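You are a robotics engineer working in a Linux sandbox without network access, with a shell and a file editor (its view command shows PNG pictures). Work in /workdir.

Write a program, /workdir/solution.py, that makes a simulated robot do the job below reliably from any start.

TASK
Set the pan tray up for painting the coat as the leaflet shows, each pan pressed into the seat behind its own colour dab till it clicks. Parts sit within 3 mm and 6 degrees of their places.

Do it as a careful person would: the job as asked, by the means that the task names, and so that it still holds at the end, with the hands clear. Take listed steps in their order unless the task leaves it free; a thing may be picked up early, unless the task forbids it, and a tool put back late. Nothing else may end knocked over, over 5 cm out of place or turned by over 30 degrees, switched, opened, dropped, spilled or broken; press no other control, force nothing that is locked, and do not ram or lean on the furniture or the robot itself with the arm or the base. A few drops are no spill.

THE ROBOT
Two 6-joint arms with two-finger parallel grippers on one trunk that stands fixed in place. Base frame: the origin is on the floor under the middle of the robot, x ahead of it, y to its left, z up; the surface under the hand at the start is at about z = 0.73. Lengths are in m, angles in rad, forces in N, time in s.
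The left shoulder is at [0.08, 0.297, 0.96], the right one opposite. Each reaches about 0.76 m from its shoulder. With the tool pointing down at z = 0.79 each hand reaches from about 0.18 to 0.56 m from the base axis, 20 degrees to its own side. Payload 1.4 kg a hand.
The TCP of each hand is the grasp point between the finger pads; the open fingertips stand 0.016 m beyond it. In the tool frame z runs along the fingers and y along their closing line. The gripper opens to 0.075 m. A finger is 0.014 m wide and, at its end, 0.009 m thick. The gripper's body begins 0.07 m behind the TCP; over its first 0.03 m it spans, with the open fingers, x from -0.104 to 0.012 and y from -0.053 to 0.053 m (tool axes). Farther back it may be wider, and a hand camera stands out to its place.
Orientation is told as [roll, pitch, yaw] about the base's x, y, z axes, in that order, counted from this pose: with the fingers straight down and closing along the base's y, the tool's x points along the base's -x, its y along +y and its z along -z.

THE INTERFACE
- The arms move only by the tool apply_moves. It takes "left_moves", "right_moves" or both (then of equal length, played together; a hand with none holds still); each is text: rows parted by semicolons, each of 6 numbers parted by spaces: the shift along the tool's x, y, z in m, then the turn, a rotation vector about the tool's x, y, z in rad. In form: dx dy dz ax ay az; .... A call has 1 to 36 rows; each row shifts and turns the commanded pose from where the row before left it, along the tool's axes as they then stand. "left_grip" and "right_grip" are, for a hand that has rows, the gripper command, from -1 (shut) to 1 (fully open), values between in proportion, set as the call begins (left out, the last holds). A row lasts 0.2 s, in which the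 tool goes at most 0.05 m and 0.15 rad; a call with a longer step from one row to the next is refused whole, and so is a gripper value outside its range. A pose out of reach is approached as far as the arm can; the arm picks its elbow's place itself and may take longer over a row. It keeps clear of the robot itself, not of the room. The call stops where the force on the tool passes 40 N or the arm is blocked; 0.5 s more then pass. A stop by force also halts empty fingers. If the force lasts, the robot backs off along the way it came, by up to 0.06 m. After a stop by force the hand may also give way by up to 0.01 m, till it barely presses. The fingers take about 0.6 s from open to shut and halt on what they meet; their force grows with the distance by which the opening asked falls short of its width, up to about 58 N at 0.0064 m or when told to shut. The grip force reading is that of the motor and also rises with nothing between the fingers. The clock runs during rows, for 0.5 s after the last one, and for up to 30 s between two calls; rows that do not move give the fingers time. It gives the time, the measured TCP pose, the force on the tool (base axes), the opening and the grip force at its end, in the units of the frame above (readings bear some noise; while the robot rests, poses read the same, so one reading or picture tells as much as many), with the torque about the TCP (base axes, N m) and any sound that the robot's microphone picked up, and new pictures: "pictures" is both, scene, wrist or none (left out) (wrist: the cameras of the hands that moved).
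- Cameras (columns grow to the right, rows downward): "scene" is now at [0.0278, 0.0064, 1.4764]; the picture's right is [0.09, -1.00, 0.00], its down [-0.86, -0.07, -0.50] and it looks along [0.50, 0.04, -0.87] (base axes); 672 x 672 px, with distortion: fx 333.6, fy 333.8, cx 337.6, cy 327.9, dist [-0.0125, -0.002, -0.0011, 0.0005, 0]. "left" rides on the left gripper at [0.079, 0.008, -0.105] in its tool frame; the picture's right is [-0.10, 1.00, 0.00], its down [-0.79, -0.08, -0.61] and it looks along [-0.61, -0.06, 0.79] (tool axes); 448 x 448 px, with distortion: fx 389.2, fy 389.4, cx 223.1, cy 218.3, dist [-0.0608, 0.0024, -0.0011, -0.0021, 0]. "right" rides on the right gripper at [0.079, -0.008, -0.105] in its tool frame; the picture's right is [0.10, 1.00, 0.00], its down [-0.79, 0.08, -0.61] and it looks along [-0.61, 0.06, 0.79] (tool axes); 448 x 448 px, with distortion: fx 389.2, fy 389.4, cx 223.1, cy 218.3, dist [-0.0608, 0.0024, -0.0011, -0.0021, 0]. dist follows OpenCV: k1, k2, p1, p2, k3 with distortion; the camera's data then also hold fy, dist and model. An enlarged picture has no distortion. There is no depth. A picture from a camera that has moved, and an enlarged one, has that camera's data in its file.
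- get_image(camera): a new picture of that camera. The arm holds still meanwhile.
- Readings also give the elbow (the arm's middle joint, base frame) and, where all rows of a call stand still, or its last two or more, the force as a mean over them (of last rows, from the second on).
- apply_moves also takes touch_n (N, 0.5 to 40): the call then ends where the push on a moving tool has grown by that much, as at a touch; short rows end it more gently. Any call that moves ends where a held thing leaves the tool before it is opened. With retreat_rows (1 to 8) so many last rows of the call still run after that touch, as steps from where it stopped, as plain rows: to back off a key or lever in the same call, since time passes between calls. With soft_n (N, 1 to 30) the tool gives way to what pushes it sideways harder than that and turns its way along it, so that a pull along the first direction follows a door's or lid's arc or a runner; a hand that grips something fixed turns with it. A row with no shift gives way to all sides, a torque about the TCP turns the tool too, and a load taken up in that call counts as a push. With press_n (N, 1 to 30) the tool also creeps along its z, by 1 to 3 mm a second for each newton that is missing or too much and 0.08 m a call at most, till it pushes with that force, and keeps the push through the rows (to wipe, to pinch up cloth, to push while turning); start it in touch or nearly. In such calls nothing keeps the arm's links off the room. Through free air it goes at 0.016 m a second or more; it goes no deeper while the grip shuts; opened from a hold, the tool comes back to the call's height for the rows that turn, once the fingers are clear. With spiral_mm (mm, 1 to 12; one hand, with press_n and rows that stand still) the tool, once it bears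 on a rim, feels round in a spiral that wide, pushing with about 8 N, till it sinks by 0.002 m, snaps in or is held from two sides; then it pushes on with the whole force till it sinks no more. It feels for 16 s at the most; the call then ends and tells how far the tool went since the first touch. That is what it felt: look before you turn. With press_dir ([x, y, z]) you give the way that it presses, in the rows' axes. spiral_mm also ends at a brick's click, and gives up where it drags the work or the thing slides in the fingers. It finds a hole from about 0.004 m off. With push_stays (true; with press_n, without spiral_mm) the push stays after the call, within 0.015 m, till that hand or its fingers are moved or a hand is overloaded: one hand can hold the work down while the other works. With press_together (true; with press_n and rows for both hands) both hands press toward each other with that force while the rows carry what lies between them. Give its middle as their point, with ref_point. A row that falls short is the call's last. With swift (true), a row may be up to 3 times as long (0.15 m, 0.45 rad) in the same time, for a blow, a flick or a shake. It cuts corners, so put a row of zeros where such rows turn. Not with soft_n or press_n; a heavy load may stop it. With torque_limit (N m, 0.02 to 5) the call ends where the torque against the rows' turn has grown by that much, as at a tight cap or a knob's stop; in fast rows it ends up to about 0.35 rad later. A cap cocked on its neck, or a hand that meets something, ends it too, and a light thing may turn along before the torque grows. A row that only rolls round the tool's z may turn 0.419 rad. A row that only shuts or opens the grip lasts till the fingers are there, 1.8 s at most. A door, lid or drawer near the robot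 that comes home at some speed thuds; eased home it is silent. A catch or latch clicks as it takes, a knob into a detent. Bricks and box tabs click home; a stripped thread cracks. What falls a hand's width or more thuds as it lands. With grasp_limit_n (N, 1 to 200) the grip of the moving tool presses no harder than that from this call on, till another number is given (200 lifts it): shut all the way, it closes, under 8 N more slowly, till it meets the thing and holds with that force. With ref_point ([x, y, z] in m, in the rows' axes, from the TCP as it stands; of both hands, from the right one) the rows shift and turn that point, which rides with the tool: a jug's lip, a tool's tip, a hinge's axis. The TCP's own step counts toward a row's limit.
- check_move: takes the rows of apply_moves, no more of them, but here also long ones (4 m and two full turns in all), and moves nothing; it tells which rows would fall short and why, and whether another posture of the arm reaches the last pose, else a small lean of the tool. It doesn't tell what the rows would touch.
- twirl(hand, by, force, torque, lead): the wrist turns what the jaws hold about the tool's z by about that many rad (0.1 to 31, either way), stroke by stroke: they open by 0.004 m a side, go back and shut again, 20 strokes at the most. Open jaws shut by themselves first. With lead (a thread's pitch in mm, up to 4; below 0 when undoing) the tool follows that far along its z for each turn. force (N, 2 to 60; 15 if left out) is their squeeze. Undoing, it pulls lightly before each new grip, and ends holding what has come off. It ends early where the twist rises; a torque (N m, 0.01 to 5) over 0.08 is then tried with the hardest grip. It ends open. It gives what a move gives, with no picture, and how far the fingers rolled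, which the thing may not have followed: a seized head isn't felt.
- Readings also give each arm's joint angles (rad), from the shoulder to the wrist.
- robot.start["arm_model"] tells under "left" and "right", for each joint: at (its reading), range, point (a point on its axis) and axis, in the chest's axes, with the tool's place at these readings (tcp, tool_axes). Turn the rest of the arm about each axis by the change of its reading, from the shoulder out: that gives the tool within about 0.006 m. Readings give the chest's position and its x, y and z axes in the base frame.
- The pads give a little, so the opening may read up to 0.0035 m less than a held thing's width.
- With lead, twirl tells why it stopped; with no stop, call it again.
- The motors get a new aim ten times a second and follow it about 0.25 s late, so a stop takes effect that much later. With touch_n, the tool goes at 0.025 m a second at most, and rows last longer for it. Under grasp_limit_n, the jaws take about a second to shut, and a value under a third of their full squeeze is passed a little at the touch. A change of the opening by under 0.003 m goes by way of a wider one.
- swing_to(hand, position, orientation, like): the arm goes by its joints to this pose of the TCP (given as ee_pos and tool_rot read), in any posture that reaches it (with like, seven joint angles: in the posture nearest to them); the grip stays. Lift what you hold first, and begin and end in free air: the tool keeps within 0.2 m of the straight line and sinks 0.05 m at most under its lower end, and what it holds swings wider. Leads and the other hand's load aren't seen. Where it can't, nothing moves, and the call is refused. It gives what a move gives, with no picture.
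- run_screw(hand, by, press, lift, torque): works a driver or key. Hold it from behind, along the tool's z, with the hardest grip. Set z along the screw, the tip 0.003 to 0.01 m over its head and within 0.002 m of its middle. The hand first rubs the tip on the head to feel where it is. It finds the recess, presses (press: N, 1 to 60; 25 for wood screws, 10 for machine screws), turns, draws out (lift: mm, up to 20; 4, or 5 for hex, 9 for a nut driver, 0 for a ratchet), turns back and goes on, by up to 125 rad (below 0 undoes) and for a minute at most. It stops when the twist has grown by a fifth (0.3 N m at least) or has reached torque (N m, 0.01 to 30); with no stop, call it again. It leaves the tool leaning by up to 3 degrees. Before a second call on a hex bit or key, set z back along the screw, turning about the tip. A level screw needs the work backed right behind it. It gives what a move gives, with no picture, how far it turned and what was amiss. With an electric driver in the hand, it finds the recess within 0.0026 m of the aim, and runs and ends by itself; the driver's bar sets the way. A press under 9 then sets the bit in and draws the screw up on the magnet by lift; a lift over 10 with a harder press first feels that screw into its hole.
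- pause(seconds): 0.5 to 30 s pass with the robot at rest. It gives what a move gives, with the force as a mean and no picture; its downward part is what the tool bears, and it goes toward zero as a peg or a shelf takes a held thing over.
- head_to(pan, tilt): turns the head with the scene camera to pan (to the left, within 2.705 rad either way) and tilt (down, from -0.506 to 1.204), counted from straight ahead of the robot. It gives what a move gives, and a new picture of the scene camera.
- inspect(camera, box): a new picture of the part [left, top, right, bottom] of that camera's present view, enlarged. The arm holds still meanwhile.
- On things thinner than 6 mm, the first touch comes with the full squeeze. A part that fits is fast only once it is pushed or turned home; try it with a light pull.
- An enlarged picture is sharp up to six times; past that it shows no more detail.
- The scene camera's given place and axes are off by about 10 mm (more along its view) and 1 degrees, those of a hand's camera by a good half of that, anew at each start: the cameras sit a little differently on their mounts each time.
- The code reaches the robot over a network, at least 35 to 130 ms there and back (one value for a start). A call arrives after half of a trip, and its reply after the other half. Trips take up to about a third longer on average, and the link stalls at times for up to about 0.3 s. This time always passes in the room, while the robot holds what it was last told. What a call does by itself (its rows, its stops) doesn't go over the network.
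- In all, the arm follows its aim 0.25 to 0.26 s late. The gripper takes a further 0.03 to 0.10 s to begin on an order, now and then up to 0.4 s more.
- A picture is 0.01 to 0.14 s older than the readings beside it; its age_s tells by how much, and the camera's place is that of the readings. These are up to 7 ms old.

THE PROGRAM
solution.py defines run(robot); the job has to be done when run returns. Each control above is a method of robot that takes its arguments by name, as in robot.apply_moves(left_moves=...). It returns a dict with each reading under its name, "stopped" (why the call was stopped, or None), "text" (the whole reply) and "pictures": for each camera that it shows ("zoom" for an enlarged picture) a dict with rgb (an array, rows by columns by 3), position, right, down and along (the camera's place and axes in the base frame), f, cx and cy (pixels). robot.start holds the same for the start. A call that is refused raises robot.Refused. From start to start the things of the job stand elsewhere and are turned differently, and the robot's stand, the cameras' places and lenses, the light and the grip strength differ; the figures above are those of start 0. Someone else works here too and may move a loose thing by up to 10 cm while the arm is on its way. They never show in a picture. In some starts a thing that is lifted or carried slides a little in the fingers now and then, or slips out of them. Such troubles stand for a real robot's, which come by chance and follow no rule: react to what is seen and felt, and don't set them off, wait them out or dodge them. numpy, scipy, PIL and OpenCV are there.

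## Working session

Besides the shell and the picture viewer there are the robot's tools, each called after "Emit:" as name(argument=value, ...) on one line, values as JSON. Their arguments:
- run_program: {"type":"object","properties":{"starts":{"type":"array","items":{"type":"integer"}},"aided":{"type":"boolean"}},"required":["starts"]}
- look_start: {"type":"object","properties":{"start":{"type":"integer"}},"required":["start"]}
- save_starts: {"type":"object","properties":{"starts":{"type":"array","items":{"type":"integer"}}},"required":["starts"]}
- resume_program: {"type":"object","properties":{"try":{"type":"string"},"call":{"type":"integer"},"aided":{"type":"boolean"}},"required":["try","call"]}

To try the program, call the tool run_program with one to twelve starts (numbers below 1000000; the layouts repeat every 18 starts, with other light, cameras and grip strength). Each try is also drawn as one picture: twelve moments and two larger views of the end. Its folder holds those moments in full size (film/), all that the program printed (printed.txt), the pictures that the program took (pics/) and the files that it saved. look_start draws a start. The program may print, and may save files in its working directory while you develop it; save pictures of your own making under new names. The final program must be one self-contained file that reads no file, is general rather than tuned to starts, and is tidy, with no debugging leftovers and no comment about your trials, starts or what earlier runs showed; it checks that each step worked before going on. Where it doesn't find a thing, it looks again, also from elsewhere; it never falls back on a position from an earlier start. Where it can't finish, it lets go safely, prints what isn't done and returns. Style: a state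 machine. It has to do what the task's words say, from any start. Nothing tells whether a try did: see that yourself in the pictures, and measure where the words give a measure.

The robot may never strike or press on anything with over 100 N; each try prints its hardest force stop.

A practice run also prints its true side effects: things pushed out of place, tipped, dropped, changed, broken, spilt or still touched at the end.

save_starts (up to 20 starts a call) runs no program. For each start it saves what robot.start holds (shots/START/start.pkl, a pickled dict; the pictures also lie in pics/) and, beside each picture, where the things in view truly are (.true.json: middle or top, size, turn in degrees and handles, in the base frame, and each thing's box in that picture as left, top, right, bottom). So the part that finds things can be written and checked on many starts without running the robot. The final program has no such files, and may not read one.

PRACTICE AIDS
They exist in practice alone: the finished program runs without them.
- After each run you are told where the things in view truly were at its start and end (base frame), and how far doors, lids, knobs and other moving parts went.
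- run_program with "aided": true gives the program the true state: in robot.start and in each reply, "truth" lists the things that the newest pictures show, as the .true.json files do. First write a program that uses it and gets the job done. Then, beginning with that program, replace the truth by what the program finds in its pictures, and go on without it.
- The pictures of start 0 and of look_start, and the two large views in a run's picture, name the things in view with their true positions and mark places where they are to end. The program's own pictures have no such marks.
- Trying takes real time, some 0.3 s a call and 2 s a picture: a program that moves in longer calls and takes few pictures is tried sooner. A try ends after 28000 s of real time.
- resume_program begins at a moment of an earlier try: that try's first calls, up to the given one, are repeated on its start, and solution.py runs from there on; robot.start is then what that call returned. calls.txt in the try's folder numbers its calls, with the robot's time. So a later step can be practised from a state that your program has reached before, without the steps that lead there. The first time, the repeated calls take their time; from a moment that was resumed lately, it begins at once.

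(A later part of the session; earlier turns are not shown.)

View /tmp/ends.jpg

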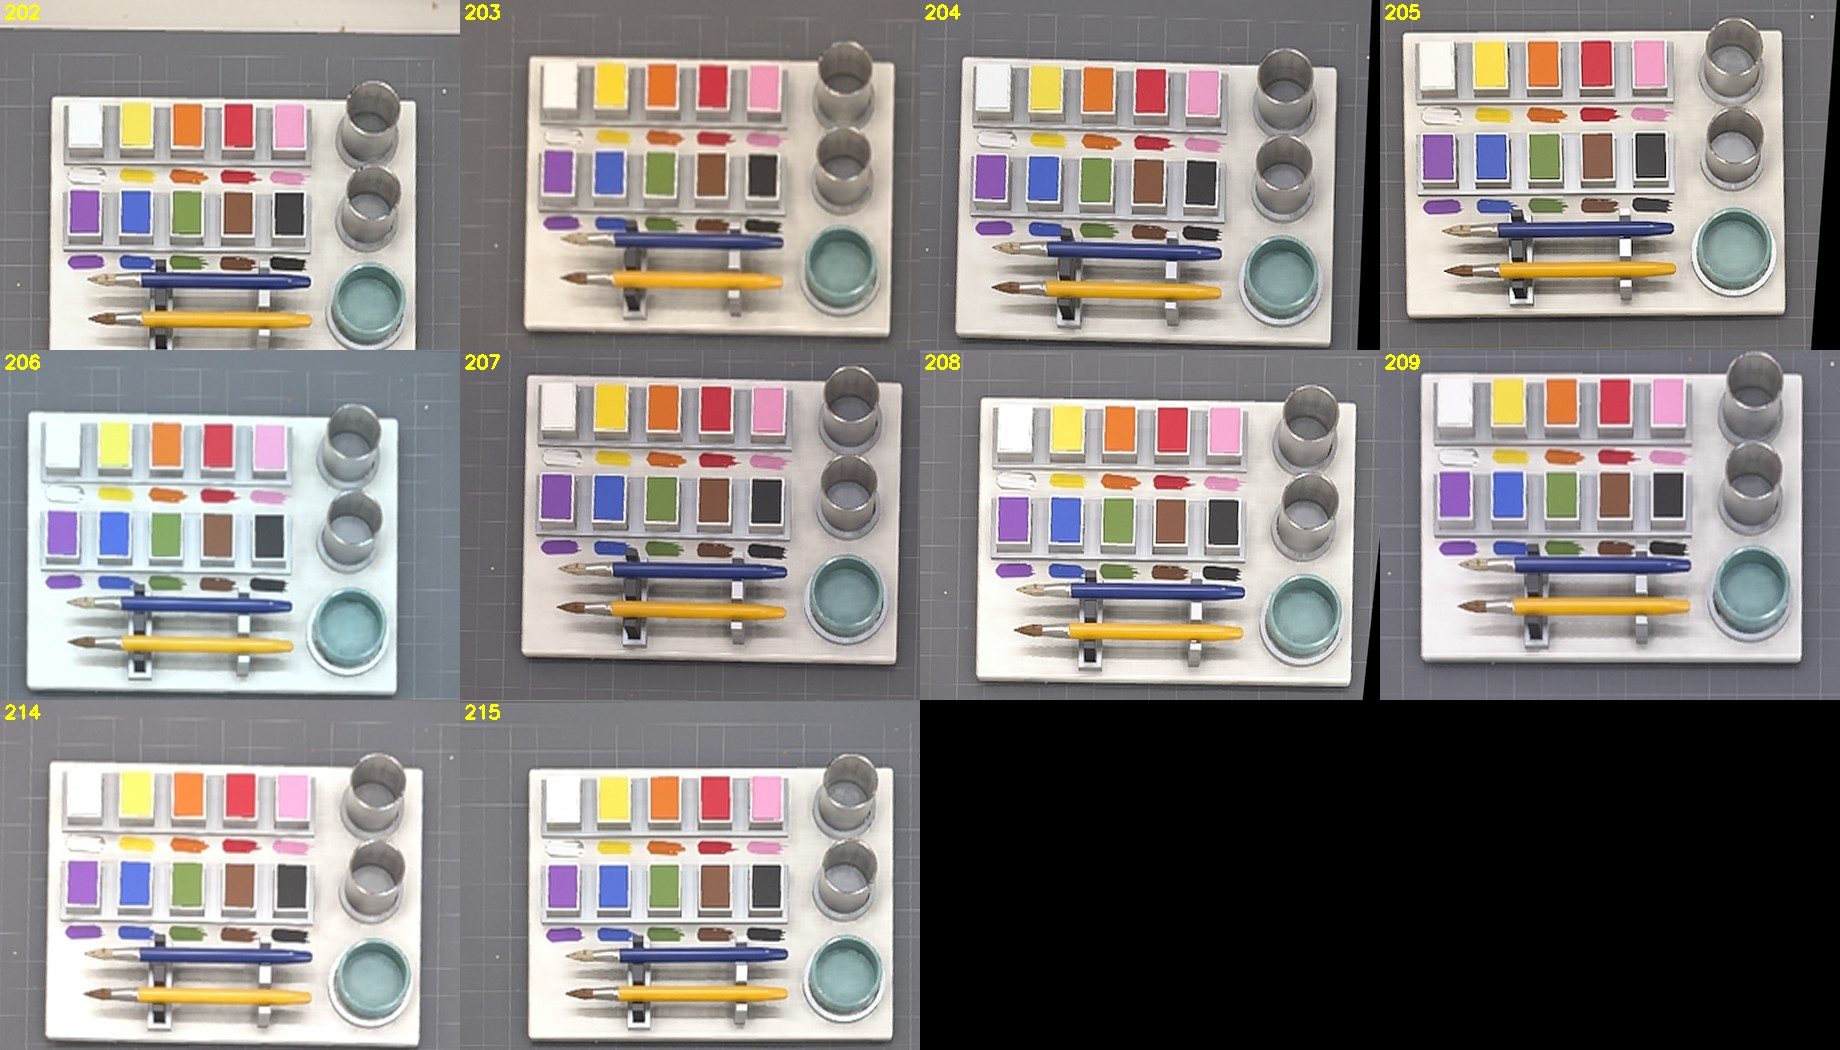

